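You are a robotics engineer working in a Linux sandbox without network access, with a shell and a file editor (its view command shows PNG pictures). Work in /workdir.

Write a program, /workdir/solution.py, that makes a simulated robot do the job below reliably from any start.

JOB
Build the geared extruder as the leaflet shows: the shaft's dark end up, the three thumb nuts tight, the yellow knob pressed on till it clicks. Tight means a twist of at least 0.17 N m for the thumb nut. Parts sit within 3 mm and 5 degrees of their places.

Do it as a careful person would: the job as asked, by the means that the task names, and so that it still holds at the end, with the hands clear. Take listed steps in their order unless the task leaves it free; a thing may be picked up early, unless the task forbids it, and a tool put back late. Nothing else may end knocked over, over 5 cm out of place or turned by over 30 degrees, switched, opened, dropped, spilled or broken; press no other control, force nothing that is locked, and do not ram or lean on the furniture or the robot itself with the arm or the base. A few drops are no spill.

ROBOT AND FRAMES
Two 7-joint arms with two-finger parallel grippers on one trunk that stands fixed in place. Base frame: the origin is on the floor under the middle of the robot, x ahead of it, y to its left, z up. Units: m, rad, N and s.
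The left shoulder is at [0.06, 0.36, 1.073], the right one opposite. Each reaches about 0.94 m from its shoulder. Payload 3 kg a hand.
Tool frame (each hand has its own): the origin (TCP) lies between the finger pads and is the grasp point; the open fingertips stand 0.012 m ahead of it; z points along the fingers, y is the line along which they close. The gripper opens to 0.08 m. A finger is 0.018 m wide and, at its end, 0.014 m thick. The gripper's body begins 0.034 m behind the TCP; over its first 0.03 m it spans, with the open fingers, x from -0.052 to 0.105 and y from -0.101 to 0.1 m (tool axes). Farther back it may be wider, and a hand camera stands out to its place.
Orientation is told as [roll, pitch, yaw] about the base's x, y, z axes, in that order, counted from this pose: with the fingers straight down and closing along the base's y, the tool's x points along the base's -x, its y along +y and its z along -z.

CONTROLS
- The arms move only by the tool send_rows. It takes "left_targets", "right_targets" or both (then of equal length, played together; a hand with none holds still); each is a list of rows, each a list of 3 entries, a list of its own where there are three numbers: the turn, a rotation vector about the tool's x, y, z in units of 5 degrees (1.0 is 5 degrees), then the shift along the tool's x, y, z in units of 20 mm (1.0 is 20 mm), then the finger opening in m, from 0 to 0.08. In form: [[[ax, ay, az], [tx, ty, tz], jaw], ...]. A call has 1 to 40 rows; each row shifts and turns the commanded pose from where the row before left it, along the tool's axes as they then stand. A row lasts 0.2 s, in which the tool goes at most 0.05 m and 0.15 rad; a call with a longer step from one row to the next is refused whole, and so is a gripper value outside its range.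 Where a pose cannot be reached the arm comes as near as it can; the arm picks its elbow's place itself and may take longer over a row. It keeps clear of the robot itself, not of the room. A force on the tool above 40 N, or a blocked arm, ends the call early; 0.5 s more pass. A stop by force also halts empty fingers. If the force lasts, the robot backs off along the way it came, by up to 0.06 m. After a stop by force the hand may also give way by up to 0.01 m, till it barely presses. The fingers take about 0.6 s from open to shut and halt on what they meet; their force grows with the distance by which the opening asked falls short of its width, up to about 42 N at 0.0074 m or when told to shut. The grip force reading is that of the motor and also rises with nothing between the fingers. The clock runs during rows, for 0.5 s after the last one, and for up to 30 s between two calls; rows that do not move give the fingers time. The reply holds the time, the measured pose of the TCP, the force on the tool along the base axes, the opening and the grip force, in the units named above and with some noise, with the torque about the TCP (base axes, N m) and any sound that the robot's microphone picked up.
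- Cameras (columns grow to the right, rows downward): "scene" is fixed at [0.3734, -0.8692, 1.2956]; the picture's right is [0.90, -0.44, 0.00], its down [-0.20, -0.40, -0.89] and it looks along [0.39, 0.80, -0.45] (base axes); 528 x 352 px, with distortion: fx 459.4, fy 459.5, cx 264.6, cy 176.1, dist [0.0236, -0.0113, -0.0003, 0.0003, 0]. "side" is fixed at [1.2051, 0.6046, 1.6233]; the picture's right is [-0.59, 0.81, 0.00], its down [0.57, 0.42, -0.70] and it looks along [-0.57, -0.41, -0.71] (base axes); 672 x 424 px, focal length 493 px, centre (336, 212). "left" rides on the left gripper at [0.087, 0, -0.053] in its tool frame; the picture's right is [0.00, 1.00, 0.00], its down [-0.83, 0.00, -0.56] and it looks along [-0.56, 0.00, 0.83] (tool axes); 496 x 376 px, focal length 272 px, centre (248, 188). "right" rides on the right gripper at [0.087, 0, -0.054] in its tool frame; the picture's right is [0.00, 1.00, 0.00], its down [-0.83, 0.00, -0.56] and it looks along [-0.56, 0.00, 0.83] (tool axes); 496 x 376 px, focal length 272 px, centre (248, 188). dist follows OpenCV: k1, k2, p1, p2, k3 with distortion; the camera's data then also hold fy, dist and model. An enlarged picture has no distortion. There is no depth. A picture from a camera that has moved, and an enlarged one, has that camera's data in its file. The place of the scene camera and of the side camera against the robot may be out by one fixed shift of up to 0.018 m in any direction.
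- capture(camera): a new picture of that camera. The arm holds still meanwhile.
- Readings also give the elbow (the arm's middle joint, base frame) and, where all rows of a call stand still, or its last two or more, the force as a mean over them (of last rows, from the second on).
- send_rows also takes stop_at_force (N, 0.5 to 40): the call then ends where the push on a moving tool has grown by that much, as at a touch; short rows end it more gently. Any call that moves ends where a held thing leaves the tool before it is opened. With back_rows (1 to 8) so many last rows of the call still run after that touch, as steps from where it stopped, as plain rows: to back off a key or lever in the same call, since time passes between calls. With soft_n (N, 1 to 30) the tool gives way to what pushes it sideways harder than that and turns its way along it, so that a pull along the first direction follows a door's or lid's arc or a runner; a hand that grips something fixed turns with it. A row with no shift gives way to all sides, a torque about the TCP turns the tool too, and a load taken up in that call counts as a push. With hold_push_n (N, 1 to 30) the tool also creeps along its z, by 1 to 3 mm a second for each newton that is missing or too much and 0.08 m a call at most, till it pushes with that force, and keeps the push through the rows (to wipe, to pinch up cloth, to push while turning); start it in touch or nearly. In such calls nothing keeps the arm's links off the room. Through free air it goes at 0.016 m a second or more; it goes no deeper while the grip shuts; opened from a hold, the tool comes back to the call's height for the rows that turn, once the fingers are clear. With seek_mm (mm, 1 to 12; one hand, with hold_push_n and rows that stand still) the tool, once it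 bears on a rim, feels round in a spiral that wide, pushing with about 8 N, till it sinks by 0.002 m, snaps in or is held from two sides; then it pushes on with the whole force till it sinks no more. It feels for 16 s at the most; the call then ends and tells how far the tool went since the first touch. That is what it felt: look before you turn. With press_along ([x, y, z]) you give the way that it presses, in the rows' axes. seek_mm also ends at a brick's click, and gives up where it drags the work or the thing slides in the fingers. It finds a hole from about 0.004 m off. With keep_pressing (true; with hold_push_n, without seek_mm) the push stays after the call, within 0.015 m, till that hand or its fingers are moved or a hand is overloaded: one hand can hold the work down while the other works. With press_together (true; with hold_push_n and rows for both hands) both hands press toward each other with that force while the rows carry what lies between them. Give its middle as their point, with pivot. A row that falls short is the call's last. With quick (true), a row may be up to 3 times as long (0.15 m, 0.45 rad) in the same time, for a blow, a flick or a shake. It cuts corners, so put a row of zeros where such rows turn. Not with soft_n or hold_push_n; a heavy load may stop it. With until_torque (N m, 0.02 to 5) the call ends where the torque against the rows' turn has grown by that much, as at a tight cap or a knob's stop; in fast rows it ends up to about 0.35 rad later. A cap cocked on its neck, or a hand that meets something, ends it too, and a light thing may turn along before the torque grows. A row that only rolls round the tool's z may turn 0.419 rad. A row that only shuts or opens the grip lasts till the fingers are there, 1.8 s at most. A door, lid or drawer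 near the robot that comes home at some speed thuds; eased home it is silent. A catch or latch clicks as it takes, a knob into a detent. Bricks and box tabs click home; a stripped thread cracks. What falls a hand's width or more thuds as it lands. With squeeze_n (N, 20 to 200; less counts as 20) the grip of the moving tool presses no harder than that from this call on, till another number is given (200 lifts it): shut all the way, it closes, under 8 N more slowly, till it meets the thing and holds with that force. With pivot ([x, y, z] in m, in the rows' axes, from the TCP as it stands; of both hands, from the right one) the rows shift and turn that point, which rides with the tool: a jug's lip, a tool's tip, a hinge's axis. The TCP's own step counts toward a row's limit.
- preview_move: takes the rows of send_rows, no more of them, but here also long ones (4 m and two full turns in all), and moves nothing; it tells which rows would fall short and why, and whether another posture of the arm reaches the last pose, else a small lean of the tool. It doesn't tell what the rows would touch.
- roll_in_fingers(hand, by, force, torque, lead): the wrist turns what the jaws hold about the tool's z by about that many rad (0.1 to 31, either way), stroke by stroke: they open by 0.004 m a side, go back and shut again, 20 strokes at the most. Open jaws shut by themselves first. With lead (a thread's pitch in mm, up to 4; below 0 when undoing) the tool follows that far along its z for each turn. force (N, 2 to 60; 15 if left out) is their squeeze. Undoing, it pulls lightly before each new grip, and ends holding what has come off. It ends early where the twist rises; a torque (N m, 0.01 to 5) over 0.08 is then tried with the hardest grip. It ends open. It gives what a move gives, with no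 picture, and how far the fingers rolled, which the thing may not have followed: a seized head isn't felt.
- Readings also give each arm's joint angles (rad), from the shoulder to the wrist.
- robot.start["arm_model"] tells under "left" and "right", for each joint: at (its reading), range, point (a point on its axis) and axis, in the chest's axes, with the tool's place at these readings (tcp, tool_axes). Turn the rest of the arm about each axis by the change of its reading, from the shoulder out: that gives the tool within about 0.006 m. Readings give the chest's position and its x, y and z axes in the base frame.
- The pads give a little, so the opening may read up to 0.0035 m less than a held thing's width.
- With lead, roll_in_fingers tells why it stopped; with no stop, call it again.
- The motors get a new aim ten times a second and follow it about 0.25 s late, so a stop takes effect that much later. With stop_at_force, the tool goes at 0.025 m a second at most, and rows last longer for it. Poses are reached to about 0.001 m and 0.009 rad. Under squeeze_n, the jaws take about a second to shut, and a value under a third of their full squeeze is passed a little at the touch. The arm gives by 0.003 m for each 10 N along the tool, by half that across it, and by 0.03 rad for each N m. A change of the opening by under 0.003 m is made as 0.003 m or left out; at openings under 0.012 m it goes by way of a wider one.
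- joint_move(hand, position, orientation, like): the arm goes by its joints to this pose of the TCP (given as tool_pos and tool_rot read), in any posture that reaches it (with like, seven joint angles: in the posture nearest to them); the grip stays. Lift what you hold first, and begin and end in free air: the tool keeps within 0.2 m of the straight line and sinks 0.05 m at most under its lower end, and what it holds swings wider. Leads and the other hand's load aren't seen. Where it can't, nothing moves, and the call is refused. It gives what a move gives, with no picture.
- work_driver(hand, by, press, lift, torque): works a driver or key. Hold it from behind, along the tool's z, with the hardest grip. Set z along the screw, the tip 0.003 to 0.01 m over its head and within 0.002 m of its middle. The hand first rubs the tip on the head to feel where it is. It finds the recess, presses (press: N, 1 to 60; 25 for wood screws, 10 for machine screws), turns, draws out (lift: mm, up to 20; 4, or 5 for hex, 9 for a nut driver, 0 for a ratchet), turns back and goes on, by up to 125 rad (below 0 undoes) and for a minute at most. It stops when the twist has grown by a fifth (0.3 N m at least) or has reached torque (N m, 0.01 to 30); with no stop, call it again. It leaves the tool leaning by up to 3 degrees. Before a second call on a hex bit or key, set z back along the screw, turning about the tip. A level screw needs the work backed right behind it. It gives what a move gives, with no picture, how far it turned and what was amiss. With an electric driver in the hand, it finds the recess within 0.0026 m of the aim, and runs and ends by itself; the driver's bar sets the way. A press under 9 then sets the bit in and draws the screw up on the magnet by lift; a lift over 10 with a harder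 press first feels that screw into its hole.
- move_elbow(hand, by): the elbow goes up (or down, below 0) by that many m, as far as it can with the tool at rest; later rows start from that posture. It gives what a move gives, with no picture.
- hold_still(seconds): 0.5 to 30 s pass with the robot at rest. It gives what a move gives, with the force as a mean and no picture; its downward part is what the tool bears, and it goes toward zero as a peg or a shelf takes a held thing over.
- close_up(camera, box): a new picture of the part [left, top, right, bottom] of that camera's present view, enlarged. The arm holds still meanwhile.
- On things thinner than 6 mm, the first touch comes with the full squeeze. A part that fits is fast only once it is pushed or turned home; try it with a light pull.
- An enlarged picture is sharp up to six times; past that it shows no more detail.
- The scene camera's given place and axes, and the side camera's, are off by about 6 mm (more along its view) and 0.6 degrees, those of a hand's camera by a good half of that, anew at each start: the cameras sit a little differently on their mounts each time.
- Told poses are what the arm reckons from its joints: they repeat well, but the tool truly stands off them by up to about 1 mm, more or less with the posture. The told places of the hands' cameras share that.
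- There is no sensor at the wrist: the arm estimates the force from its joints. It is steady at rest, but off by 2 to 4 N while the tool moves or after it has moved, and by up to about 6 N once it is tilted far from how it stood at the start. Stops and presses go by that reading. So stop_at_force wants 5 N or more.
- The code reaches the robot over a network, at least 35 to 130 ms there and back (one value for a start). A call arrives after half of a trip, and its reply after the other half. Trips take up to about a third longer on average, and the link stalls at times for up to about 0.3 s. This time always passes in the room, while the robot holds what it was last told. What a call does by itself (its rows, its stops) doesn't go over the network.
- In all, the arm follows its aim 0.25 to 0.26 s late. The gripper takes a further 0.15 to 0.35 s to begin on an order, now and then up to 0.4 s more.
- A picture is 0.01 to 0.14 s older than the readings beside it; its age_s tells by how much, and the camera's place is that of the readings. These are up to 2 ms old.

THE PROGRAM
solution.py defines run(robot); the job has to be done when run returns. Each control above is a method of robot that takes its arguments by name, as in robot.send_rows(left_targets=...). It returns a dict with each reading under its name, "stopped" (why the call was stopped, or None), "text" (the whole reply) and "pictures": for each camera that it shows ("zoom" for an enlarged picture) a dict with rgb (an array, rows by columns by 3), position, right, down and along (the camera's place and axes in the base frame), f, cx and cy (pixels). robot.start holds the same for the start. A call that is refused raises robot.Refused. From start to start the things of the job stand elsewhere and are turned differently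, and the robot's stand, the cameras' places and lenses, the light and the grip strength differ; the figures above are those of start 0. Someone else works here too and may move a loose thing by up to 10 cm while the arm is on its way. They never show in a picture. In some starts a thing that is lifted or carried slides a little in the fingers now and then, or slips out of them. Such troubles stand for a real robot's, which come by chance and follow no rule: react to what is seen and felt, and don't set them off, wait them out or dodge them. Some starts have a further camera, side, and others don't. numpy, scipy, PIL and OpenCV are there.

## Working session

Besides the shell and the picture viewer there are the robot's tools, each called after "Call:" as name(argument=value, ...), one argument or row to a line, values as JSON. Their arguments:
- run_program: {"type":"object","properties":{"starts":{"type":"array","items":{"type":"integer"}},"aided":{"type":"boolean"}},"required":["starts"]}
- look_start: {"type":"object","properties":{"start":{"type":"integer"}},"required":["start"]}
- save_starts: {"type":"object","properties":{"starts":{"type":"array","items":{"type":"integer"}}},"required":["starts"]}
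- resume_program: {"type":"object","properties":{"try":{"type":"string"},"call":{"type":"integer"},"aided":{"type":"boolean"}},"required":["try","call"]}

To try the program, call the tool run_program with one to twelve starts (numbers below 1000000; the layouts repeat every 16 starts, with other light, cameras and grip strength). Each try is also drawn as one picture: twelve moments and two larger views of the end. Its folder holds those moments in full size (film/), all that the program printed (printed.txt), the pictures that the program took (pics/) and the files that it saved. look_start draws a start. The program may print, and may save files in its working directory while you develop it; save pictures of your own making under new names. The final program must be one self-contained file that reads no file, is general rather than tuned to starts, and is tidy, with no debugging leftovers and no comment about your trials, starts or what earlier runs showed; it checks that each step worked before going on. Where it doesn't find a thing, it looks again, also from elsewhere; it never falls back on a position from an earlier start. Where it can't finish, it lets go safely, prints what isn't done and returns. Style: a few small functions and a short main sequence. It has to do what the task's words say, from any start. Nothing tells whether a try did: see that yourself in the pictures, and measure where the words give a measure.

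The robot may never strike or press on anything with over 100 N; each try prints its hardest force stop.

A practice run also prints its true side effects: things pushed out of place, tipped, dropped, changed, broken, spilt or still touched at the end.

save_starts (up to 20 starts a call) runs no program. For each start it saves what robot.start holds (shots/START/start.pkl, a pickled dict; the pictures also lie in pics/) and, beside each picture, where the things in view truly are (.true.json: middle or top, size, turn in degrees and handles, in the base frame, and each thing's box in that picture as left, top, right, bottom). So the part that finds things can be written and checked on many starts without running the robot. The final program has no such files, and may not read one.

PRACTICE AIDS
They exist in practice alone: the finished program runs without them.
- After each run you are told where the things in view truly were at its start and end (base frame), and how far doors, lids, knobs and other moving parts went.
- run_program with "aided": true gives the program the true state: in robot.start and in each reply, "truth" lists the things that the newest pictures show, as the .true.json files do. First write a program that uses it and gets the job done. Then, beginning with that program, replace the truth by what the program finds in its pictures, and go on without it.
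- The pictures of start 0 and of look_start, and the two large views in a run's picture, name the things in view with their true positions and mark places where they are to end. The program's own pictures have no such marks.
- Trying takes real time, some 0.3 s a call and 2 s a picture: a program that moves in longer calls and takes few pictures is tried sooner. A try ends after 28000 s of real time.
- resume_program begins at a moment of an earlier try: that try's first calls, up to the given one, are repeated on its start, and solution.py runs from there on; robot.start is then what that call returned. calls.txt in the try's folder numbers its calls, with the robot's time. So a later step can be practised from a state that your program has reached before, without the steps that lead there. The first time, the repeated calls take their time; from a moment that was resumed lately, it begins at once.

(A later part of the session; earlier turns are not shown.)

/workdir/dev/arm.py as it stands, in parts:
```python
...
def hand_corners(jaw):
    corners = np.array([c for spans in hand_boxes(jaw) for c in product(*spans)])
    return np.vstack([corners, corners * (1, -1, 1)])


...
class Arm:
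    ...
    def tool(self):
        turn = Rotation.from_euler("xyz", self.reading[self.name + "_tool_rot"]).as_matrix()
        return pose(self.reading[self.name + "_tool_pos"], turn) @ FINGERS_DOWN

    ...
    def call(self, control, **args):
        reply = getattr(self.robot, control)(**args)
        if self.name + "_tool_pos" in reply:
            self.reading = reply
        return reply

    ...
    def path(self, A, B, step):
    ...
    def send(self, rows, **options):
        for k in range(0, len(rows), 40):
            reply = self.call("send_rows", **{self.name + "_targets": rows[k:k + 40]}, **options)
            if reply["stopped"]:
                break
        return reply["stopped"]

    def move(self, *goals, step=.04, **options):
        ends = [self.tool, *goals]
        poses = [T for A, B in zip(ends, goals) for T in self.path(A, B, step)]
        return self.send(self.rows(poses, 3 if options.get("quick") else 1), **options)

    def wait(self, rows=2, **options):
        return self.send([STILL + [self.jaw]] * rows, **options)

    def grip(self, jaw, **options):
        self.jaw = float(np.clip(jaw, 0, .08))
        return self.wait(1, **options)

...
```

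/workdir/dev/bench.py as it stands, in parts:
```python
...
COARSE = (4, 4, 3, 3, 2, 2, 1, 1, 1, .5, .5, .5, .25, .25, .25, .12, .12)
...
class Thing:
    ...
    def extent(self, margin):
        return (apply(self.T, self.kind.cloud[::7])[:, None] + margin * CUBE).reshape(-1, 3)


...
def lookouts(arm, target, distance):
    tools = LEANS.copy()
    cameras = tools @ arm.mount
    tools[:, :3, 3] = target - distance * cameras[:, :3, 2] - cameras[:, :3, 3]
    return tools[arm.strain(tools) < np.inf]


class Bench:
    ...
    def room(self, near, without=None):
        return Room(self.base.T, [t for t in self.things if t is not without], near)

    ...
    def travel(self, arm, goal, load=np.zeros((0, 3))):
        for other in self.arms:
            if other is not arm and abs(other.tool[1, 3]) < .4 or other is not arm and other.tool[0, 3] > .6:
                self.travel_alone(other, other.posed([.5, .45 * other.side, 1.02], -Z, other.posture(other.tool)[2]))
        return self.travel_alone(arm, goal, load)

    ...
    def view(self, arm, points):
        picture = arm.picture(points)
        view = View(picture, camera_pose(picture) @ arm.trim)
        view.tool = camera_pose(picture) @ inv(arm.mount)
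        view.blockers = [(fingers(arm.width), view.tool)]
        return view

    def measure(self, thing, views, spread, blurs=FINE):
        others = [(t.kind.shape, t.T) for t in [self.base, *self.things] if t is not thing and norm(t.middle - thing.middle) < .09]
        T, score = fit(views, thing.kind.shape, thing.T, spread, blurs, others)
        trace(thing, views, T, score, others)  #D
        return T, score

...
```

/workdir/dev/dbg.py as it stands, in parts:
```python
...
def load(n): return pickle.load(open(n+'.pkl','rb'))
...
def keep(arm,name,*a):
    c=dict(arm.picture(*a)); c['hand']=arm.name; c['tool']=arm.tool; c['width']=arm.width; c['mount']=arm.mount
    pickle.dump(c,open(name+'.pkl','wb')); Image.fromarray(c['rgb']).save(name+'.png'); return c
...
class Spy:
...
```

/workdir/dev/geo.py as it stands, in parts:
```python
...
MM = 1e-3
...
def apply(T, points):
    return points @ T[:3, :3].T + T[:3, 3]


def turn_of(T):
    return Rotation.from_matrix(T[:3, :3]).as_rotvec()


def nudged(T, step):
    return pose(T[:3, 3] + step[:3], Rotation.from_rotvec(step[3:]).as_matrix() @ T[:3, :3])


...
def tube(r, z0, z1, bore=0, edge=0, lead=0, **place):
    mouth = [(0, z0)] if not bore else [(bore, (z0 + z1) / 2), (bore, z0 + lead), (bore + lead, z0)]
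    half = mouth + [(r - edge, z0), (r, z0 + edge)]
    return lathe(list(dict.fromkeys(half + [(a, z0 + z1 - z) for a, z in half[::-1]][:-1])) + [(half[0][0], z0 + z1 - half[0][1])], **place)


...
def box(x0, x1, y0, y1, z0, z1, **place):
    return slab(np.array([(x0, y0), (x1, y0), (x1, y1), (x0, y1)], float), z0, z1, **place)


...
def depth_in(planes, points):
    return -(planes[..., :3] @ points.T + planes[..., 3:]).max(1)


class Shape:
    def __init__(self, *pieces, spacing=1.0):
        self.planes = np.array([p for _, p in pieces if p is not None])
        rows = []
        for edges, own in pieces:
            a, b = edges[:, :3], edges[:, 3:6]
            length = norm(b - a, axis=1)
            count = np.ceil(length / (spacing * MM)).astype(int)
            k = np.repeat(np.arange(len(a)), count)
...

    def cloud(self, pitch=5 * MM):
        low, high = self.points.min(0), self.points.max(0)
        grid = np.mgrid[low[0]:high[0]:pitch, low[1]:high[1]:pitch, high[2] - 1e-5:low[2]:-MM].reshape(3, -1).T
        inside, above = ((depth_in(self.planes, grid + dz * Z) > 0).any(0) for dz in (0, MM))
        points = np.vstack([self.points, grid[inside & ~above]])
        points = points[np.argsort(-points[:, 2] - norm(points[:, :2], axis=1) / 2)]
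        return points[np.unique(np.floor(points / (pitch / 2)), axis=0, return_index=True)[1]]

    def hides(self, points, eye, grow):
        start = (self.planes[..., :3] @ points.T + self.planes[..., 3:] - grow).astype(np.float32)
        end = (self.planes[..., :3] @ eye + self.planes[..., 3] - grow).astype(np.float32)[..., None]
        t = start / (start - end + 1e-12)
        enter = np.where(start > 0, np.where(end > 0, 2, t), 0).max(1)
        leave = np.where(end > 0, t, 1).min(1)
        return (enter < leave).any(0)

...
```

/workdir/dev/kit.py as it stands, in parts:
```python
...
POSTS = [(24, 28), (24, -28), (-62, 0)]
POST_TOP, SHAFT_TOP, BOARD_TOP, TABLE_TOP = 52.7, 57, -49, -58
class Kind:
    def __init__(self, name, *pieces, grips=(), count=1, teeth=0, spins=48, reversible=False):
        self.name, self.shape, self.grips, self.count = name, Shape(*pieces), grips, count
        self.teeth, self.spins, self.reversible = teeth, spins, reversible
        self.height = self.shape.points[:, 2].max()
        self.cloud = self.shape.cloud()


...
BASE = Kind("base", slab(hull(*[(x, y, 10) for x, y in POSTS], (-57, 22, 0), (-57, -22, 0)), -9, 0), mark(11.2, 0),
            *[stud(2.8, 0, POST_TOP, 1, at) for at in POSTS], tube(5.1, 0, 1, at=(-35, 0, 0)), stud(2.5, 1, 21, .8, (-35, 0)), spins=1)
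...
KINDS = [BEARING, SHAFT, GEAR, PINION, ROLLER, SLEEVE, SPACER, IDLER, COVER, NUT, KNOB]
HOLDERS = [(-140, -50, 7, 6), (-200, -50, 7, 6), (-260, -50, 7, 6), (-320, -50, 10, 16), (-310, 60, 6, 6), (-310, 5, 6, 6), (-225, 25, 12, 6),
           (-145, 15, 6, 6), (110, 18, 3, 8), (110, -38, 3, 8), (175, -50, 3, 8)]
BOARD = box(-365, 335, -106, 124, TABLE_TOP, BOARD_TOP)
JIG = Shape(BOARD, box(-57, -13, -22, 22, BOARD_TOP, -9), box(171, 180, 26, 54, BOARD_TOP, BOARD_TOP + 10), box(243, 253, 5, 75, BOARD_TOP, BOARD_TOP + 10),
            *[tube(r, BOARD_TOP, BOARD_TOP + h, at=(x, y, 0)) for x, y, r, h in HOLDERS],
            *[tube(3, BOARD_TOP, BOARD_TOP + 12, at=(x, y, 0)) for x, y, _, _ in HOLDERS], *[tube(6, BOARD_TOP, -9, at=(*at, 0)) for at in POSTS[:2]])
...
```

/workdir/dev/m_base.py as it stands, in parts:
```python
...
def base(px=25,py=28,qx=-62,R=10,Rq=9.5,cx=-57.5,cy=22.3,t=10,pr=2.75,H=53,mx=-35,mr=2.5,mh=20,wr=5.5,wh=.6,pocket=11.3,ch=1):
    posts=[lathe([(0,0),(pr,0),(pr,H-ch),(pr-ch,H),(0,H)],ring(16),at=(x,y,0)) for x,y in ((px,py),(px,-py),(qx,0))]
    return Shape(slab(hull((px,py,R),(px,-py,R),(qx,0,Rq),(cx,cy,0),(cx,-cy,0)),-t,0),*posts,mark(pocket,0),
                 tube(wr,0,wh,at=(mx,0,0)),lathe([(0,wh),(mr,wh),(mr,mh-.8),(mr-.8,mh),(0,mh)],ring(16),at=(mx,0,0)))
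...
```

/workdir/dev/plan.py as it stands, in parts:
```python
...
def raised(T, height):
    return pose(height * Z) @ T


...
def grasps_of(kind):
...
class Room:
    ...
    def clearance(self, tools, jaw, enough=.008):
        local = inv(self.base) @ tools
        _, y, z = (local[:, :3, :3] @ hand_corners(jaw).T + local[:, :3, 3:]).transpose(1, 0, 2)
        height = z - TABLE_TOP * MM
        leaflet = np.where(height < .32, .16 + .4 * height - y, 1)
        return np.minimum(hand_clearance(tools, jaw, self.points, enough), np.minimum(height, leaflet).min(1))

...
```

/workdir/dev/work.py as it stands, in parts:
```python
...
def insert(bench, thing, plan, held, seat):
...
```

View /workdir/pics/a.png

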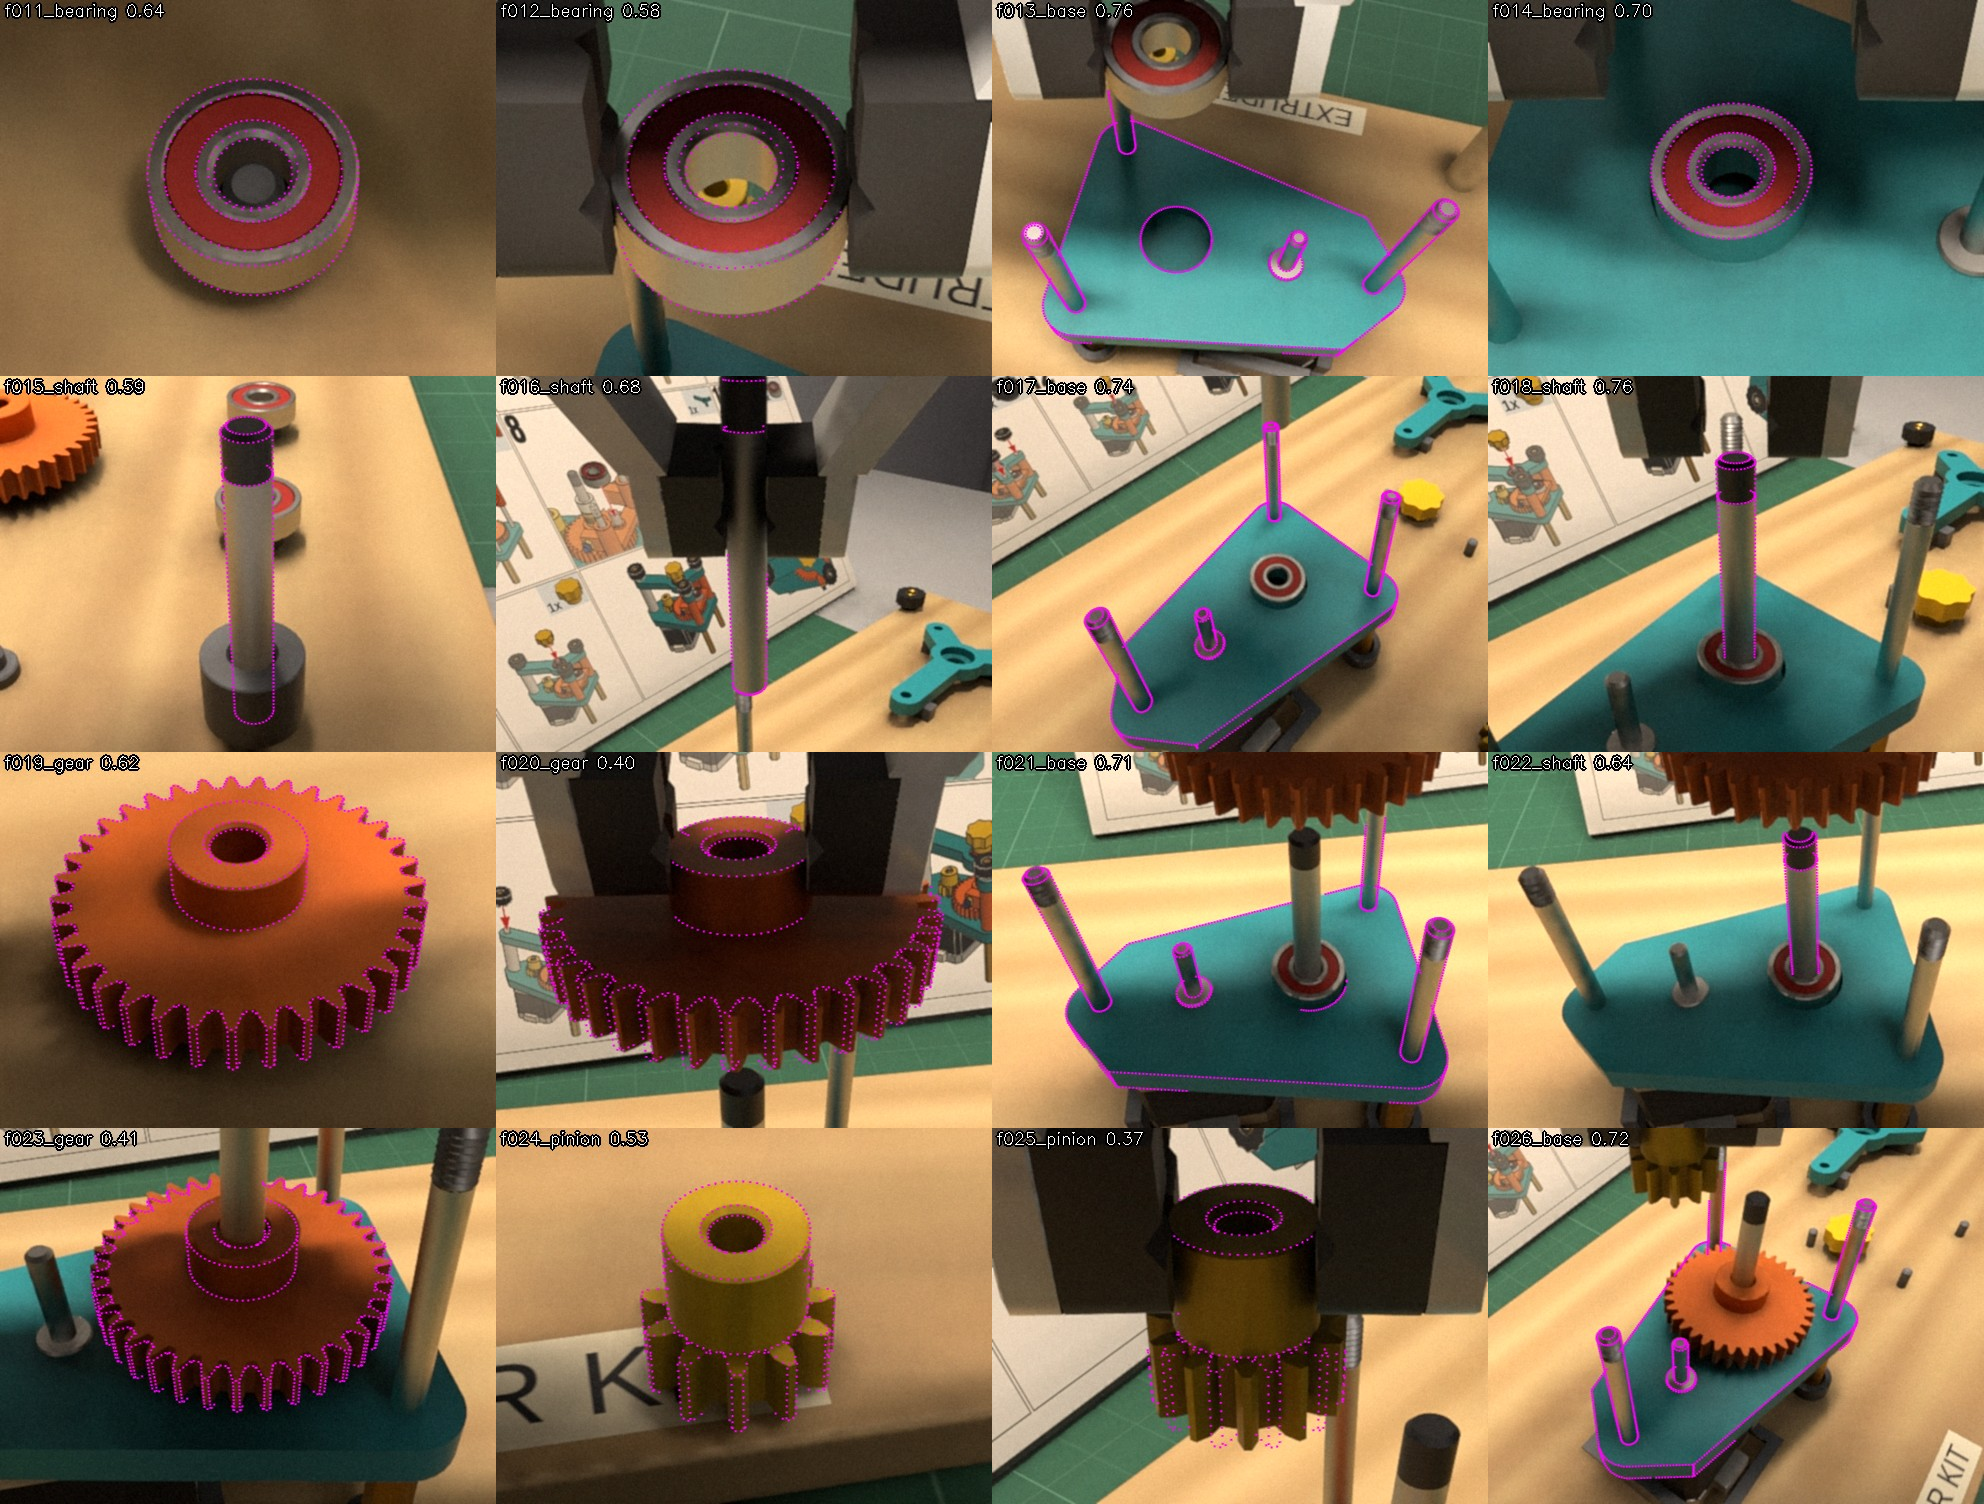

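```bash
cd /workdir/dev; python3 - <<'E'
s=open('geo.py').read()
a=s.index("    def cloud("); b=s.index("    def hides(")
s=s[:a]+s[b:]
s=s.replace('''class Shape:''','''def cloud_of(pieces, pitch=5 * MM):
    points = []
    for edges, planes in pieces:
        if planes is not None:
            low, high = edges[:, :3].min(0), edges[:, :3].max(0)
            count = int(norm(edges[:, 3:6] - edges[:, :3], axis=1).max() / (pitch / 3)) + 2
            top = np.mgrid[low[0]:high[0]:pitch, low[1]:high[1]:pitch, high[2] - 1e-5:high[2]:1].reshape(3, -1).T
            points += [np.linspace(edges[:, :3], edges[:, 3:6], count).reshape(-1, 3), top[depth_in(planes[None], top)[0] > 0]]
    points = np.vstack(points)
    points = points[np.argsort(-points[:, 2] - norm(points[:, :2], axis=1) / 2)]
    return points[np.unique(np.floor(points / (pitch / 2)), axis=0, return_index=True)[1]]


class Shape:''')
open('geo.py','w').write(s)
s=open('kit.py').read()
s=s.replace("self.cloud = self.shape.cloud()","self.cloud = cloud_of(pieces)")
a=s.index("JIG = Shape(")
s=s[:a]+'''JIG = [BOARD, box(-57, -13, -22, 22, BOARD_TOP, -9), box(171, 180, 26, 54, BOARD_TOP, BOARD_TOP + 10), box(243, 253, 5, 75, BOARD_TOP, BOARD_TOP + 10),
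       *[tube(r, BOARD_TOP, BOARD_TOP + h, at=(x, y, 0)) for x, y, r, h in HOLDERS],
       *[tube(3, BOARD_TOP, BOARD_TOP + 12, at=(x, y, 0)) for x, y, _, _ in HOLDERS], *[tube(6, BOARD_TOP, -9, at=(*at, 0)) for at in POSTS[:2]]]
JIG_CLOUD = cloud_of(JIG)
'''
open('kit.py','w').write(s)
s=open('dbg.py').read()
s="import os\nfor k in ('OMP_NUM_THREADS','OPENBLAS_NUM_THREADS'): os.environ[k]='1'\n"+s+'''
cv2.setNumThreads(1)
def restore(robot,path):
    import work as W
    c=pickle.load(open(path,'rb')); robot=Spy(robot); robot.n=c['call']
    st=dict(c['last']); st.update({k:v for k,v in robot.start.items() if k!='pictures'}); s0=pickle.load(open('/workdir/shots/0/start.pkl','rb'))
    st['arm_model']=s0['arm_model']; st['pictures']=dict(zip(('left','right'),c['lens'])); robot.start=robot.last=st
    b=W.Bench(robot); K={k.name:k for k in W.KINDS}
    for a,t,m,j in zip(b.arms,c['trims'],c['mounts'],c['jaws']): a.trim,a.mount,a.jaw=t,m,j
    b.base=W.Thing(W.BASE,c['base'])
    for n,T,s in c['things']: t=W.Thing(K[n],T); t.seated=s; b.things.append(t)
    return robot,b
'''
open('dbg.py','w').write(s)
E
/usr/bin/time -f '%es %MkB' python3 -c "
from dbg import *
from work import *
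print([len(k.cloud) for k in [BASE]+KINDS],len(JIG_CLOUD))
for k in KINDS: grasps_of(k)
"
cat > /workdir/solution.py <<'E'
import sys,time; sys.path.insert(0,'/workdir/dev')
from dbg import *
from work import *
np.set_printoptions(precision=2,suppress=True,linewidth=150)
def run(robot):
    sys.stdout=open('log.txt','w',buffering=1)
    robot,b=restore(robot,'/workdir/runs/010_start7/ck_1.pkl')
    a=b.arms[0]; T0=raised(a.tool,.05)
    def err(tag,T=T0): print(tag,'t%.1f'%a.reading['time_s'],(a.tool-T)[:3,3]*1e3,np.degrees(turn_of(a.tool@inv(T))),a.reading['left_force'])
    a.move(T0); err('up')
    for i in range(4): a.wait(1); err('zero row')
    for i in range(2): a.call('hold_still',seconds=1); err('hold')
    for i in range(6): a.move(T0); err('correct')
    for i in range(6): a.send([[[0,0,0],[0,0,.05*(-1)**i],a.jaw]]); err('+-1mm')
    for i in range(4): a.send([[[0,0,0],[0,0,.05*(-1)**i],a.jaw]]*10); err('+-10mm')
    for i in range(4): a.send([[[0,0,0],[0,0,.05*(-1)**i],a.jaw]]*10,stop_at_force=8); err('+-10mm force')
    for i in range(4): a.send([[[0,0,0],[0,0,.005],a.jaw]]); err('0.1mm')
    for i in range(4): a.send([[[0,0,0],[0,.015,0],a.jaw]]); err('0.3mm y')
    # press the bearing with nearly shut fingers
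    th=[t for t in b.things if t.seated][0]; a.grip(.012)
    tl=inv(b.base.T)@a.tool; low=(hand_corners(a.jaw)[:8]@a.tool[:3,:3].T); k=np.argmin(low[:,2]); tip=np.array([hand_corners(a.jaw)[k][0],0,.0124])
    T=a.tool; T[:3,3]=apply(b.base.T,np.array([0,0,.008]))-T[:3,:3]@tip
    print('gap',b.room(T[:3,3],th).clearance(np.array([T,raised(T,-.005)]),a.jaw))
    a.move(raised(T,.05),T); a.move(T); err('over',T)
    for f in (6,12,20,30):
        a.move(raised(T,-.012),step=.0005,stop_at_force=f); a.wait(2); err('press %d'%f,T); print('   tip z',(apply(inv(b.base.T)@a.tool,tip))*1e3,a.reading['text'][-200:] if 'sound' in a.reading['text'] else '')
    a.move(raised(T,.03)); v=b.view(a,th.extent(.01)); print(inv(b.base.T)@b.measure(th,[v],(.002,.05),COARSE[2:])[0]); print(a.reading['text'],a.reading.keys())
E
```

```text
bash: /usr/bin/time: No such file or directory
```

Call:
resume_program(
  try="010_start7",
  call=37,
)

```text
start 7: the program ran to its end; ended at 138 s after 48 calls; force stops 0; side effects: none; picture: runs/011_start7/film.png
truly, at the start (base frame, m): sealed bearing middle [0.745, 0.125, 0.758], turned -90.0 degrees; sealed bearing middle [0.745, 0.185, 0.758], turned -90.0 degrees; sealed bearing middle [0.745, 0.245, 0.758], turned -90.0 degrees; drive shaft middle [0.745, 0.305, 0.78], turned -90.0 degrees; large gear middle [0.82, 0.21, 0.763], turned -90.0 degrees; pinion middle [0.702, -0.047, 0.758], turned 72.0 degrees; brass drive roller middle [0.658, 0.276, 0.746], turned -65.0 degrees; nylon sleeve middle [0.855, 0.295, 0.759], turned -90.0 degrees; idler bridge middle [0.699, -0.248, 0.767], turned -6.0 degrees; long spacer middle [0.718, 0.089, 0.767], turned -95.0 degrees; bearing cover middle [0.835,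 -0.224, 0.763], turned -90.0 degrees; thumb nut middle [0.914, -0.315, 0.756], turned -174.0 degrees; thumb nut middle [0.709, -0.35, 0.756], turned -168.0 degrees; thumb nut middle [0.662, -0.396, 0.747], turned 5.0 degrees; feed knob middle [0.795, -0.134, 0.757], turned 124.0 degrees
truly, at the end (base frame, m): sealed bearing middle [0.797, -0.016, 0.799], turned 53.0 degrees; sealed bearing middle [0.746, 0.185, 0.758], turned -90.0 degrees; sealed bearing middle [0.746, 0.245, 0.758], turned -90.0 degrees; drive shaft middle [0.746, 0.305, 0.78], turned -90.0 degrees; large gear middle [0.821, 0.21, 0.763], turned -90.0 degrees; pinion middle [0.703, -0.047, 0.758], turned 72.0 degrees; brass drive roller middle [0.658, 0.276, 0.746], turned -65.0 degrees; nylon sleeve middle [0.856, 0.295, 0.759], turned -90.0 degrees; idler bridge middle [0.7, -0.249, 0.767], turned -6.0 degrees; long spacer middle [0.719, 0.089, 0.767], turned -95.0 degrees; bearing cover middle [0.836, -0.225, 0.763], turned -90.0 degrees; thumb nut middle [0.915, -0.315, 0.756], turned -174.0 degrees; thumb nut middle [0.71, -0.35, 0.756], turned -168.0 degrees; thumb nut middle [0.662, -0.396, 0.747], turned 5.0 degrees; feed knob middle [0.796, -0.134, 0.757], turned 124.0 degrees; extruder base middle [0.796, 0.003, 0.8], turned -90.0 degrees
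```

```bash
cd /workdir/runs; cut -c1-1500 $(ls -d 011*)/log.txt
```

```text
up t70.7 [-0.2  0.3 -0.5] [ 0.   -0.   -0.11] [0.1, -0.1, -0.3]
zero row t71.5 [-0.1  0.1 -0.6] [-0. -0.  0.] [-0.4, -0.7, -0.3]
zero row t72.3 [-0.1  0.1 -0.6] [-0. -0.  0.] [-0.4, -0.8, -0.4]
zero row t73.1 [-0.1  0.1 -0.6] [-0. -0.  0.] [-0.4, -0.8, -0.3]
zero row t73.9 [-0.1  0.1 -0.6] [-0. -0.  0.] [-0.4, -0.7, -0.3]
hold t75.5 [-0.1  0.1 -0.6] [-0. -0.  0.] [-0.4, -0.8, -0.3]
hold t77.1 [-0.1  0.1 -0.6] [-0. -0.  0.] [-0.4, -0.8, -0.3]
correct t77.9 [-0.2  0.2  0.6] [-0. -0.  0.] [-0.4, -1.1, 0.9]
correct t78.7 [ 0.7 -0.5 -0.6] [-0. -0.  0.] [-2.0, -0.6, 0.3]
correct t79.5 [-0.5  0.4  0.7] [-0. -0.  0.] [1.5, -2.3, -0.1]
correct t80.3 [ 0.7 -0.2 -0.8] [-0. -0.  0.] [1.8, -1.2, 0.7]
correct t81.1 [-0.4  0.2  0.1] [-0. -0.  0.] [1.5, -1.2, -1.0]
correct t81.9 [-0.4  0.2  0. ] [-0. -0.  0.] [1.5, -1.2, -0.9]
+-1mm t82.7 [ 0.1 -0.3 -1. ] [-0. -0.  0.] [0.7, -0.7, -0.4]
+-1mm t83.5 [ 0.6 -0.3  0.1] [-0. -0.  0.] [1.0, -1.0, -0.9]
+-1mm t84.3 [ 0.5 -0.1 -1. ] [-0. -0.  0.] [0.6, -0.3, -1.1]
+-1mm t85.1 [ 0.5 -0.3  0. ] [-0. -0.  0.] [2.0, -1.0, -1.2]
+-1mm t85.9 [ 0.6 -0.2 -1.4] [-0. -0.  0.] [1.0, -0.9, 0.1]
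+-1mm t86.7 [ 0.4 -0.2  0. ] [-0. -0.  0.] [2.0, -1.0, -0.8]
+-10mm t89.3 [  2.6   1.  -10.1] [ 0.   -0.   -0.11] [0.8, -1.5, 0.1]
+-10mm t91.9 [-0.1 -0.7 -0.1] [-0. -0.  0.] [0.7, -0.1, -1.0]
+-10mm t94.5 [  2.3   0.9 -10. ] [-0. -0.  0.] [0.3, -0.8, 0.1]
+-10mm t97.0 [ 0.   0.4 -0.2] [-0. -0.  0.] [0.3, -0.8, -0.7]
+-10mm force t99.7 [  2.2   0.4 -10.4] [ 0.   -0.   -0.11] [1.0, -0.4, 0.1]
+-10mm force t102.2 [-0.1  0.2 -0.3] [-0. -0.  0.] [0.7, -0.5, -0.6]
+-10mm force t104.8 [ 2.1  0.6 -9.4] [-0. -0.  0.] [1.1, -1.7, 0.2]
+-10mm force t107.4 [ 0.3 -0.6  0. ] [-0. -0.  0.] [0.8, -0.1, -0.7]
0.1mm t108.2 [ 0.3 -0.6 -0.2] [-0. -0.  0.] [0.8, -0.1, -0.6]
0.1mm t109.0 [ 0.3 -0.6 -0.2] [-0. -0.  0.] [0.8, -0.2, -0.6]
0.1mm t109.8 [ 0.3 -0.6 -0.2] [-0. -0.  0.] [0.8, -0.2, -0.6]
0.1mm t110.6 [ 0.3 -0.6 -0.2] [-0. -0.  0.] [0.8, -0.2, -0.7]
0.3mm y t111.4 [ 0.3 -0.6 -0.2] [-0. -0.  0.] [0.8, -0.2, -0.7]
0.3mm y t112.2 [ 0.3 -0.6 -0.2] [-0. -0.  0.] [0.8, -0.2, -0.6]
0.3mm y t113.0 [ 0.3 -0.6 -0.2] [-0. -0.  0.] [0.7, -0.2, -0.6]
0.3mm y t113.8 [ 0.3 -0.6 -0.2] [-0. -0.  0.] [0.8, -0.2, -0.6]
gap [ 0. -0.]
over t116.9 [0.02 0.15 0.45] [-0.03  0.11  0.  ] [0.6, -1.0, 0.4]
    [call 76 stopped: stopped in row 11 (left hand): the force on the tool changed by as much as was asked; the commanded pose now lies on the row's line, as far along as the tool got]
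press 6 t120.8 [ 0.12  0.15 -1.85] [-0.03  0.11  0.  ] [0.8, -1.6, 0.6]
   tip z [-0.15  0.09  6.16] 
    [call 78 stopped: stopped in row 15 (left hand): the force on the tool changed by as much as was asked; the commanded pose now lies on the row's line, as far along as the tool got]
press 12 t125.3 [-0.08  0.55 -1.95] [-0.03  0.11  0.  ] [0.6, -2.0, 0.6]
   tip z [-0.54 -0.11  6.06] 
press 20 t131.1 [ 0.82  0.05 -2.45] [-0.03  0.11  0.  ] [-7.9, 1.8, 16.7]
   tip z [-0.05  0.79  5.56] 
press 30 t136.7 [ 0.22 -1.05 -3.45] [ 0.3  -0.52  0.05] [-10.5, 4.3, 27.2]
   tip z [0.98 0.35 4.5 ] 
    f001_bearing score 0.39 moved [-0.35 -1.78  0.27] turned [ 1.2 -5.2  0. ] at [795.1 -16.6 792.8] tilt 5.4
[[ 0.26  0.97  0.02  0.  ]
 [-0.96  0.26 -0.09 -0.  ]
 [-0.09  0.    1.   -0.  ]
 [ 0.    0.    0.    1.  ]]
time_s: 137.5
left_tool_pos: [0.7994, -0.0117, 0.831]
left_tool_rot: [-0.003, 0.278, -2.891]
left_force: [0.9, 0.1, -1.6]
left_wrist_torque: [0.07, -0.17, 0.07]
left_width: 0.0117
left_grasp_force: 0.0
left_joint angles: [0.4, 1.175, 0.19, 0.887, -0.454, 0.922, -2.187]
left_elbow: [0.351, 0.2201, 1.12]
right_tool_pos: [0.5028, -0.4511, 1.0213]
right_tool_rot: [0.003, -0.002, 3.049]
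right_force: [-0.7, 0.1, 0.1]
right_wrist_torque: [0.09, -0.01, -0.09]
right_width: 0.08
right_grasp_force: 0.1
right_joint angles: [-0.677, -0.25, 0.466, 2.454, 0.136, 0.916, -3.358]
right_elbow: [0.0781, -0.3271, 1.3971]
left joints allow a turn about the tool's z of: [1.571, -4.538]
chest position: [0.0002, 0.0, 1.0728]
chest axes: [[1.0, 0.0, -0.0001], [0.0, 1.0, 0.0], [0.0001, 0.0, 1.0]] dict_keys(['stopped', 'text', 'time_s', 'left_tool_pos', 'left_tool_rot', 'left_force', 'left_wrist_torque', 'left_width', 'left_grasp_force', 'left_joint angles', 'left_elbow', 'right_tool_pos', 'right_tool_rot', 'right_force', 'right_wrist_torque', 'right_width', 'right_grasp_force', 'right_joint angles', 'right_elbow', "left joints allow a turn about the tool's z of", 'chest position', 'chest axes', 'pictures'])
```

```bash
cd /workdir/dev; cat > /workdir/solution.py <<'E'
import sys,time; sys.path.insert(0,'/workdir/dev')
from dbg import *
from work import *
np.set_printoptions(precision=2,suppress=True,linewidth=150)
def run(robot):
    sys.stdout=open('log.txt','w',buffering=1)
    robot,b=restore(robot,'/workdir/runs/010_start7/ck_1.pkl')
    a=b.arms[0]; th=[t for t in b.things if t.seated][0]; a.move(raised(a.tool,.07)); T0=a.tool
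    def row(d,r=(0,0,0)): return [list(map(float,np.array(r)/5)),list(map(float,np.array(d)@T0[:3,:3]/20)),a.jaw]
    def series(tag,calls,n=8,**kw):
        E=[]
        for i in range(n):
            for rows in calls: a.send(rows,**kw)
            E.append(np.r_[(a.tool-T0)[:3,3]*1e3,np.degrees(turn_of(a.tool@inv(T0)))])
        E=np.array(E); print(tag,'mean',E.mean(0),'sd',E.std(0)); print('    ',' '.join(str(e[:3]) for e in E))
    series('5 up 5 down one call',[[row((0,0,5)),row((0,0,-5))]])
    series('same + zero rows',[[row((0,0,5)),row((0,0,-5)),row((0,0,0)),row((0,0,0))]])
    series('5 up, .4 down',[[row((0,0,4))]+[row((0,0,-.4))]*10])
    series('2 up, .1 down',[[row((0,0,2))]+[row((0,0,-.1))]*20],5)
    series('.2 up, .2 down two calls',[[row((0,0,.2))]*6,[row((0,0,-.2))]*6],6)
    series('.2 y x6 one way',[[row((0,.2,0))]*6],3)
    series('.3 y single',[[row((0,-.3,0))]],8)
    series('.45 y single',[[row((0,.45,0))]],4)
    series('.55 y single',[[row((0,-.55,0))]],4)
    series('rot',[[row((0,0,0),(0,0,3)),row((0,0,0),(0,0,-3))]],6)
    series('soft',[[row((0,0,5)),row((0,0,-5))]],6,soft_n=5)
    series('push',[[row((0,0,0))]*2],3,hold_push_n=3,press_along=list(map(float,-Z@T0[:3,:3])))
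    print(a.reading['text'][:600])
    for k,tool in enumerate(lookouts(a,th.middle,.14)[::1]):
        pass
    tools=lookouts(a,th.middle,.16); tools=tools[b.room(th.middle).clearance(tools,.08,.02)>.012]; cam=tools@a.mount
    k=np.argmax(cam[:,2,2]); a.jaw=.08; b.travel(a,tools[k]); keep(a,'side',th.extent(.004)); print(cam[k])
E
```

```text
(no output)
```

Call:
resume_program(
  try="010_start7",
  call=37,
)

```text
start 7: the program ran to its end; ended at 195 s after 78 calls; force stops 0; side effects: none; picture: runs/012_start7/film.png
truly, at the start (base frame, m): sealed bearing middle [0.745, 0.125, 0.758], turned -90.0 degrees; sealed bearing middle [0.745, 0.185, 0.758], turned -90.0 degrees; sealed bearing middle [0.745, 0.245, 0.758], turned -90.0 degrees; drive shaft middle [0.745, 0.305, 0.78], turned -90.0 degrees; large gear middle [0.82, 0.21, 0.763], turned -90.0 degrees; pinion middle [0.702, -0.047, 0.758], turned 72.0 degrees; brass drive roller middle [0.658, 0.276, 0.746], turned -65.0 degrees; nylon sleeve middle [0.855, 0.295, 0.759], turned -90.0 degrees; idler bridge middle [0.699, -0.248, 0.767], turned -6.0 degrees; long spacer middle [0.718, 0.089, 0.767], turned -95.0 degrees; bearing cover middle [0.835, -0.224, 0.763], turned -90.0 degrees; thumb nut middle [0.914, -0.315, 0.756], turned -174.0 degrees; thumb nut middle [0.709, -0.35, 0.756], turned -168.0 degrees; thumb nut middle [0.662, -0.396, 0.747], turned 5.0 degrees; feed knob middle [0.795, -0.134, 0.757], turned 124.0 degrees
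truly, at the end (base frame, m): sealed bearing middle [0.796, -0.015, 0.8], turned 53.0 degrees; sealed bearing middle [0.745, 0.185, 0.758], turned -90.0 degrees; sealed bearing middle [0.745, 0.245, 0.758], turned -90.0 degrees; drive shaft middle [0.745, 0.305, 0.78], turned -90.0 degrees; large gear middle [0.82, 0.21, 0.763], turned -90.0 degrees; pinion middle [0.702, -0.047, 0.758], turned 72.0 degrees; brass drive roller middle [0.658, 0.276, 0.746], turned -65.0 degrees; nylon sleeve middle [0.855, 0.295, 0.759], turned -90.0 degrees; idler bridge middle [0.699, -0.248, 0.767], turned -6.0 degrees; long spacer middle [0.718, 0.089, 0.767], turned -95.0 degrees; bearing cover middle [0.835, -0.224, 0.763], turned -90.0 degrees; thumb nut middle [0.914, -0.315, 0.756], turned -174.0 degrees; thumb nut middle [0.709, -0.35, 0.756], turned -168.0 degrees; thumb nut middle [0.662, -0.396, 0.747], turned 5.0 degrees; feed knob middle [0.795, -0.134, 0.757], turned 124.0 degrees; extruder base middle [0.795, 0.003, 0.8], turned -90.0 degrees
```

```bash
cd /workdir/runs; cut -c1-700 $(ls -d 012*)/log.txt
```

```text
5 up 5 down one call mean [ 0.16 -0.38 -0.24 -0.    0.    0.06] sd [0.05 0.14 0.19 0.   0.   0.  ]
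     [ 0.2 -0.2  0. ] [ 0.2 -0.4 -0.3] [ 0.1 -0.3 -0.6] [ 0.2 -0.2 -0.2] [ 0.1 -0.3 -0.4] [ 0.2 -0.6 -0.1] [ 0.2 -0.5  0. ] [ 0.1 -0.5 -0.3]
same + zero rows mean [ 0.32 -0.44 -0.2  -0.    0.    0.05] sd [0.21 0.05 0.17 0.   0.   0.02]
     [ 0.3 -0.4 -0.5] [ 0.3 -0.4 -0.1] [ 0.4 -0.5  0. ] [ 0.4 -0.4 -0.3] [ 0.4 -0.4  0. ] [ 0.5 -0.5 -0.3] [ 0.5 -0.5 -0.1] [-0.2 -0.4 -0.3]
5 up, .4 down mean [ 0.75 -0.16 -0.99 -0.    0.    0.05] sd [0.55 0.26 0.37 0.   0.   0.02]
     [-0.4 -0.4 -0.8] [ 0.7 -0.6 -0.3] [ 0.5 -0.2 -1.3] [ 0.6  0.  -0.6] [ 0.6  0.3 -1.5] [ 1.4 -0.3 -1.2] [ 1.3 -0.1 -1.1] [ 1.3  0.  -1.1]
2 up, .1 down mean [ 2.64  0.3  -1.56 -0.    0.    0.06] sd [1.   0.41 0.31 0.   0.   0.  ]
     [ 1.3  0.  -1.1] [ 1.7  0.  -1.3] [ 3.1  0.1 -1.7] [ 3.1  0.3 -1.9] [ 4.   1.1 -1.8]
.2 up, .2 down two calls mean [ 4.53  0.63 -1.17 -0.    0.    0.06] sd [0.24 0.25 0.07 0.   0.   0.  ]
     [ 4.7  0.7 -1.2] [ 4.6  0.6 -1.1] [ 4.6  0.8 -1.3] [ 4.6  0.8 -1.1] [ 4.7  0.8 -1.1] [ 4.   0.1 -1.2]
.2 y x6 one way mean [ 3.6   2.7  -1.37 -0.    0.    0.06] sd [0.5  0.88 0.09 0.   0.   0.  ]
     [ 4.   1.5 -1.3] [ 3.9  3.  -1.3] [ 2.9  3.6 -1.5]
.3 y single mean [ 2.89  2.9  -1.36 -0.    0.    0.06] sd [0.03 0.77 0.35 0.   0.   0.  ]
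     [ 2.9  3.6 -1.5] [ 2.9  3.6 -1.5] [ 2.9  3.6 -1.5] [ 2.9  3.6 -1.5] [ 2.9  2.4 -0.9] [ 2.9  2.5 -1. ] [ 2.9  2.5 -1. ] [ 2.8  1.4 -2. ]
.45 y single mean [ 3.05  2.42 -1.77  0.    0.    0.04] sd [0.43 0.69 0.33 0.   0.   0.02]
     [ 2.8  1.3 -1.9] [ 2.8  2.6 -2. ] [ 2.8  2.6 -2. ] [ 3.8  3.2 -1.2]
.55 y single mean [ 3.17  2.1  -1.65  0.    0.    0.04] sd [0.39 0.52 0.11 0.   0.   0.02]
     [ 3.4  2.8 -1.6] [ 2.5  2.4 -1.8] [ 3.4  1.6 -1.5] [ 3.4  1.6 -1.7]
rot mean [ 3.13  1.27 -1.5   0.   -0.02  0.11] sd [0.19 0.27 0.25 0.01 0.04 0.1 ]
     [ 3.5  1.2 -1.4] [ 3.1  0.8 -1.1] [ 3.   1.2 -1.9] [ 3.2  1.7 -1.7] [ 3.1  1.4 -1.4] [ 2.9  1.3 -1.5]
soft mean [ 3.    1.08 -1.55 -0.05 -0.02 -0.13] sd [0.13 0.12 0.28 0.01 0.02 0.  ]
     [ 2.9  1.1 -1.4] [ 3.   1.1 -1.6] [ 2.8  0.9 -1.9] [ 3.1  1.  -1.2] [ 3.   1.3 -1.9] [ 3.2  1.1 -1.3]
push mean [ 3.17  1.17 -7.5  -0.05 -0.01 -0.13] sd [0.09 0.12 2.08 0.   0.   0.  ]
     [ 3.1  1.  -4.9] [ 3.3  1.3 -7.6] [  3.1   1.2 -10. ]
time_s: 191.1
left_tool_pos: [0.8005, -0.0124, 0.9026]
left_tool_rot: [-0.008, 0.281, -2.897]
left_force: [0.6, -2.1, -1.4]
left_mean force: [-0.28, -1.54, -0.8]
left_wrist_torque: [0.23, -0.27, 0.02]
left_width: 0.0257
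left_grasp_force: 0.1
left_joint angles: [0.394, 1.065, 0.208, 0.904, -0.443, 1.014, -2.211]
left_elbow: [0.345, 0.223, 1.1551]
right_tool_pos: [0.5026, -0.4512, 1.0213]
right_tool_rot: [0.004, -0.002, 3.049]
right_force: [-1.7, 1.1, 0.5]
right_mean force: [-1.8, 1.06, 0.46]
right_wrist_torque: [0.01, -0.24, -0.02]
right_width: 0.08
right_grasp_force: 0.0
right_joint angles: [-
[[ 0.    0.58  0.81  0.67]
 [ 1.   -0.   -0.   -0.01]
 [ 0.    0.81 -0.58  0.89]
 [ 0.    0.    0.    1.  ]]
```

```bash
cd /workdir/dev; cat > /workdir/solution.py <<'E'
import sys,time; sys.path.insert(0,'/workdir/dev')
from dbg import *
from work import *
np.set_printoptions(precision=1,suppress=True,linewidth=150)
def run(robot):
    sys.stdout=open('log.txt','w',buffering=1)
    robot,b=restore(robot,'/workdir/runs/010_start7/ck_1.pkl')
    a=b.arms[0]; a.move(raised(a.tool,.09)); T00=a.tool; rng=np.random.default_rng(0)
    def e(T): return (a.tool-T)[:3,3]*1e3
    down=list(map(float,-Z@T00[:3,:3]))
    for mode in ('hop3','hop1.5','direct'):
        for i in range(5):
            T=nudged(T00,np.r_[rng.normal(0,.01,3)-[.02,0,0],rng.normal(0,.03,3)]); a.move(raised(T,.02),T); L=[e(T)]
            for k in range(4):
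                if mode=='direct': a.move(T)
                else: a.move(raised(T,float(mode[3:])*MM),T)
                L.append(e(T))
            t=a.reading['time_s']; a.wait(5,hold_push_n=5,press_along=down)
            print(mode,*L,'creep',e(T),'%.1f'%(a.reading['time_s']-t))
    for step,kw in ((.01,{}),(.01,dict(stop_at_force=8)),(.0025,dict(stop_at_force=8)),(.001,dict(stop_at_force=8))):
        L=[]
        for i in range(6):
            T=nudged(T00,np.r_[rng.normal(0,.01,3)-[.02,0,0],0,0,0]); a.move(raised(T,.03),raised(T,.01)); a.move(raised(T,.02),raised(T,.01)); a.move(T,step=step*1.01,**kw); L.append(e(T))
        print(step,kw,*L)
E
```

```text
(no output)
```

Call:
resume_program(
  try="010_start7",
  call=37,
)

```text
start 7: the program ran to its end; ended at 258 s after 163 calls; force stops 0; side effects: none; picture: runs/013_start7/film.png
truly, at the start (base frame, m): sealed bearing middle [0.745, 0.125, 0.758], turned -90.0 degrees; sealed bearing middle [0.745, 0.185, 0.758], turned -90.0 degrees; sealed bearing middle [0.745, 0.245, 0.758], turned -90.0 degrees; drive shaft middle [0.745, 0.305, 0.78], turned -90.0 degrees; large gear middle [0.82, 0.21, 0.763], turned -90.0 degrees; pinion middle [0.702, -0.047, 0.758], turned 72.0 degrees; brass drive roller middle [0.658, 0.276, 0.746], turned -65.0 degrees; nylon sleeve middle [0.855, 0.295, 0.759], turned -90.0 degrees; idler bridge middle [0.699, -0.248, 0.767], turned -6.0 degrees; long spacer middle [0.718, 0.089, 0.767], turned -95.0 degrees; bearing cover middle [0.835, -0.224, 0.763], turned -90.0 degrees; thumb nut middle [0.914, -0.315, 0.756], turned -174.0 degrees; thumb nut middle [0.709, -0.35, 0.756], turned -168.0 degrees; thumb nut middle [0.662, -0.396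, 0.747], turned 5.0 degrees; feed knob middle [0.795, -0.134, 0.757], turned 124.0 degrees
truly, at the end (base frame, m): sealed bearing middle [0.796, -0.015, 0.8], turned 53.0 degrees; sealed bearing middle [0.745, 0.185, 0.758], turned -90.0 degrees; sealed bearing middle [0.745, 0.245, 0.758], turned -90.0 degrees; drive shaft middle [0.745, 0.305, 0.78], turned -90.0 degrees; large gear middle [0.82, 0.21, 0.763], turned -90.0 degrees; pinion middle [0.702, -0.047, 0.758], turned 72.0 degrees; brass drive roller middle [0.658, 0.276, 0.746], turned -65.0 degrees; nylon sleeve middle [0.855, 0.295, 0.759], turned -90.0 degrees; idler bridge middle [0.699, -0.248, 0.767], turned -6.0 degrees; long spacer middle [0.718, 0.089, 0.767], turned -95.0 degrees; bearing cover middle [0.835, -0.224, 0.763], turned -90.0 degrees; thumb nut middle [0.914, -0.315, 0.756], turned -174.0 degrees; thumb nut middle [0.709, -0.35, 0.756], turned -168.0 degrees; thumb nut middle [0.662, -0.396, 0.747], turned 5.0 degrees; feed knob middle [0.795, -0.134, 0.757], turned 124.0 degrees; extruder base middle [0.795, 0.003, 0.8], turned -90.0 degrees
```

```bash
cd /workdir/runs; cut -c1-700 $(ls -d 013*)/log.txt
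```

```text
hop3 [-0.5 -0.4 -0.4] [ 0.4  0.5 -0. ] [-0.2 -0.5  0.4] [ 0.2 -0.1  0.2] [ 0.   0.2 -0.1] creep [ -0.5   0.3 -11.7] 1.6
hop3 [ 0.5  0.3 -0.3] [ 0.2 -0.4  0. ] [-0.1 -0.4  0.7] [-0.   0.5 -0.4] [-0.1 -0.2  0.1] creep [ -0.3  -0.3 -11.3] 1.6
hop3 [-0.3 -0.2 -0. ] [ 0.2  0.2 -0.5] [0.5 0.1 0.6] [ 0.1 -0.1 -0.7] [ 0.4 -0.1  0.9] creep [  0.1  -0.5 -10.4] 1.6
hop3 [-0.3 -0.   1.2] [ 0.6 -0.  -0.9] [-0.4  0.4 -0.4] [ 0.7 -0.2  0.6] [-0.4  0.4 -0.6] creep [ -0.2   0.1 -11.6] 1.6
hop3 [0.4 1.1 0.5] [-0.6 -0.7 -0.8] [0.6 0.7 0.3] [-0.7 -0.7  0.6] [ 0.2  0.8 -0.6] creep [  1.2   0.2 -11.4] 1.6
hop1.5 [-0.7  0.4 -0.2] [ 0.2 -0.5 -0.4] [ 0.3 -0.4 -0. ] [-0.2  0.5  0.8] [-0.  -0.  -0.3] creep [ -0.    0.3 -12.5] 1.6
hop1.5 [-0.5 -0.5 -0. ] [0.3 0.7 0.1] [ 0.2 -0.2 -0. ] [-0.5 -0.1 -0.4] [0.6 0.4 0.7] creep [ 1.2  0.5 -9.4] 1.6
hop1.5 [-0.8 -0.   0.5] [ 0.1 -0.1 -0.5] [ 0.2 -0.   0.6] [ 0.  -0.3 -0.7] [0.3 0.7 0.2] creep [ -0.2   0.7 -11.1] 1.6
hop1.5 [-0.  -0.1  0.2] [-0.3 -0.4 -0.3] [ 0.2 -0.6  0.3] [-0.1  0.4 -0.3] [-0.1  0.3 -0.2] creep [ 0.2  0.1 -9.1] 1.6
hop1.5 [-0.4 -0.3  0.6] [ 0.2  0.5 -0.4] [-0.   0.2  0. ] [-0.1 -1.2  0.2] [-0.3  0.5 -0.3] creep [  0.1   0.6 -11.3] 1.6
direct [ 0.3 -0.3  0.4] [ 0.2 -0.1  0.3] [ 0.1 -0.  -0.9] [ 0.1 -0.1  0.2] [-0.6  0.7  0.4] creep [ -0.6   0.2 -10.5] 1.6
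direct [ 0.8  0.7 -0.1] [-0.5 -0.7  0.7] [-0.   0.2 -0.8] [ 0.1 -0.1  0.9] [ 0.1  0.1 -0.7] creep [  0.4  -0.2 -10.1] 1.6
direct [-0.3 -0.3  1. ] [-0.1  0.2 -1.4] [ 0.5 -0.7 -0.6] [-0.4  0.1  0.7] [ 0.5  1.  -0.4] creep [  0.5  -0.1 -12.8] 1.6
direct [-0.1 -0.   0.6] [ 0.2 -0.1 -0.6] [ 0.2 -0.2  0.6] [-0.6  0.8 -0.7] [ 0.2 -0.2  0.7] creep [ -0.1  -0.1 -11. ] 1.6
direct [ 0.4 -0.9  1.1] [ 0.1  0.7 -0.4] [ 0.3 -0.6  0.2] [-0.  -0.3 -0.3] [-0.2  1.2 -0.2] creep [-0.   1.3 -5.6] 1.6
0.01 {} [-0.2  0.1 -0.1] [-0.   0.5  0.5] [-0.3  0.9  0.7] [ 0.1  0.6 -0.6] [ 0.  -0.3 -0.7] [-0.3 -0.2 -0.9]
0.01 {'stop_at_force': 8} [0.5 0.1 0.1] [ 0.4  0.2 -0.4] [-0.3  0.2 -0.2] [ 0.2  0.7 -0.9] [-0.2 -0.1 -0.9] [-0.   0.6 -1.1]
0.0025 {'stop_at_force': 8} [0.4 0.3 0.4] [ 0.5 -0.2 -0.1] [-0.5 -0.  -0.6] [-0.4 -1.2  0.5] [-0.3  0.3 -0.3] [ 0.3 -0.1 -0.7]
0.001 {'stop_at_force': 8} [ 0.4  0.1 -0.3] [ 0.2 -0.1  0.2] [-0.  -0.5  0.7] [ 0.1  0.2 -0. ] [ 1.3  0.4 -0.3] [-0.1 -0.1 -0.2]
```

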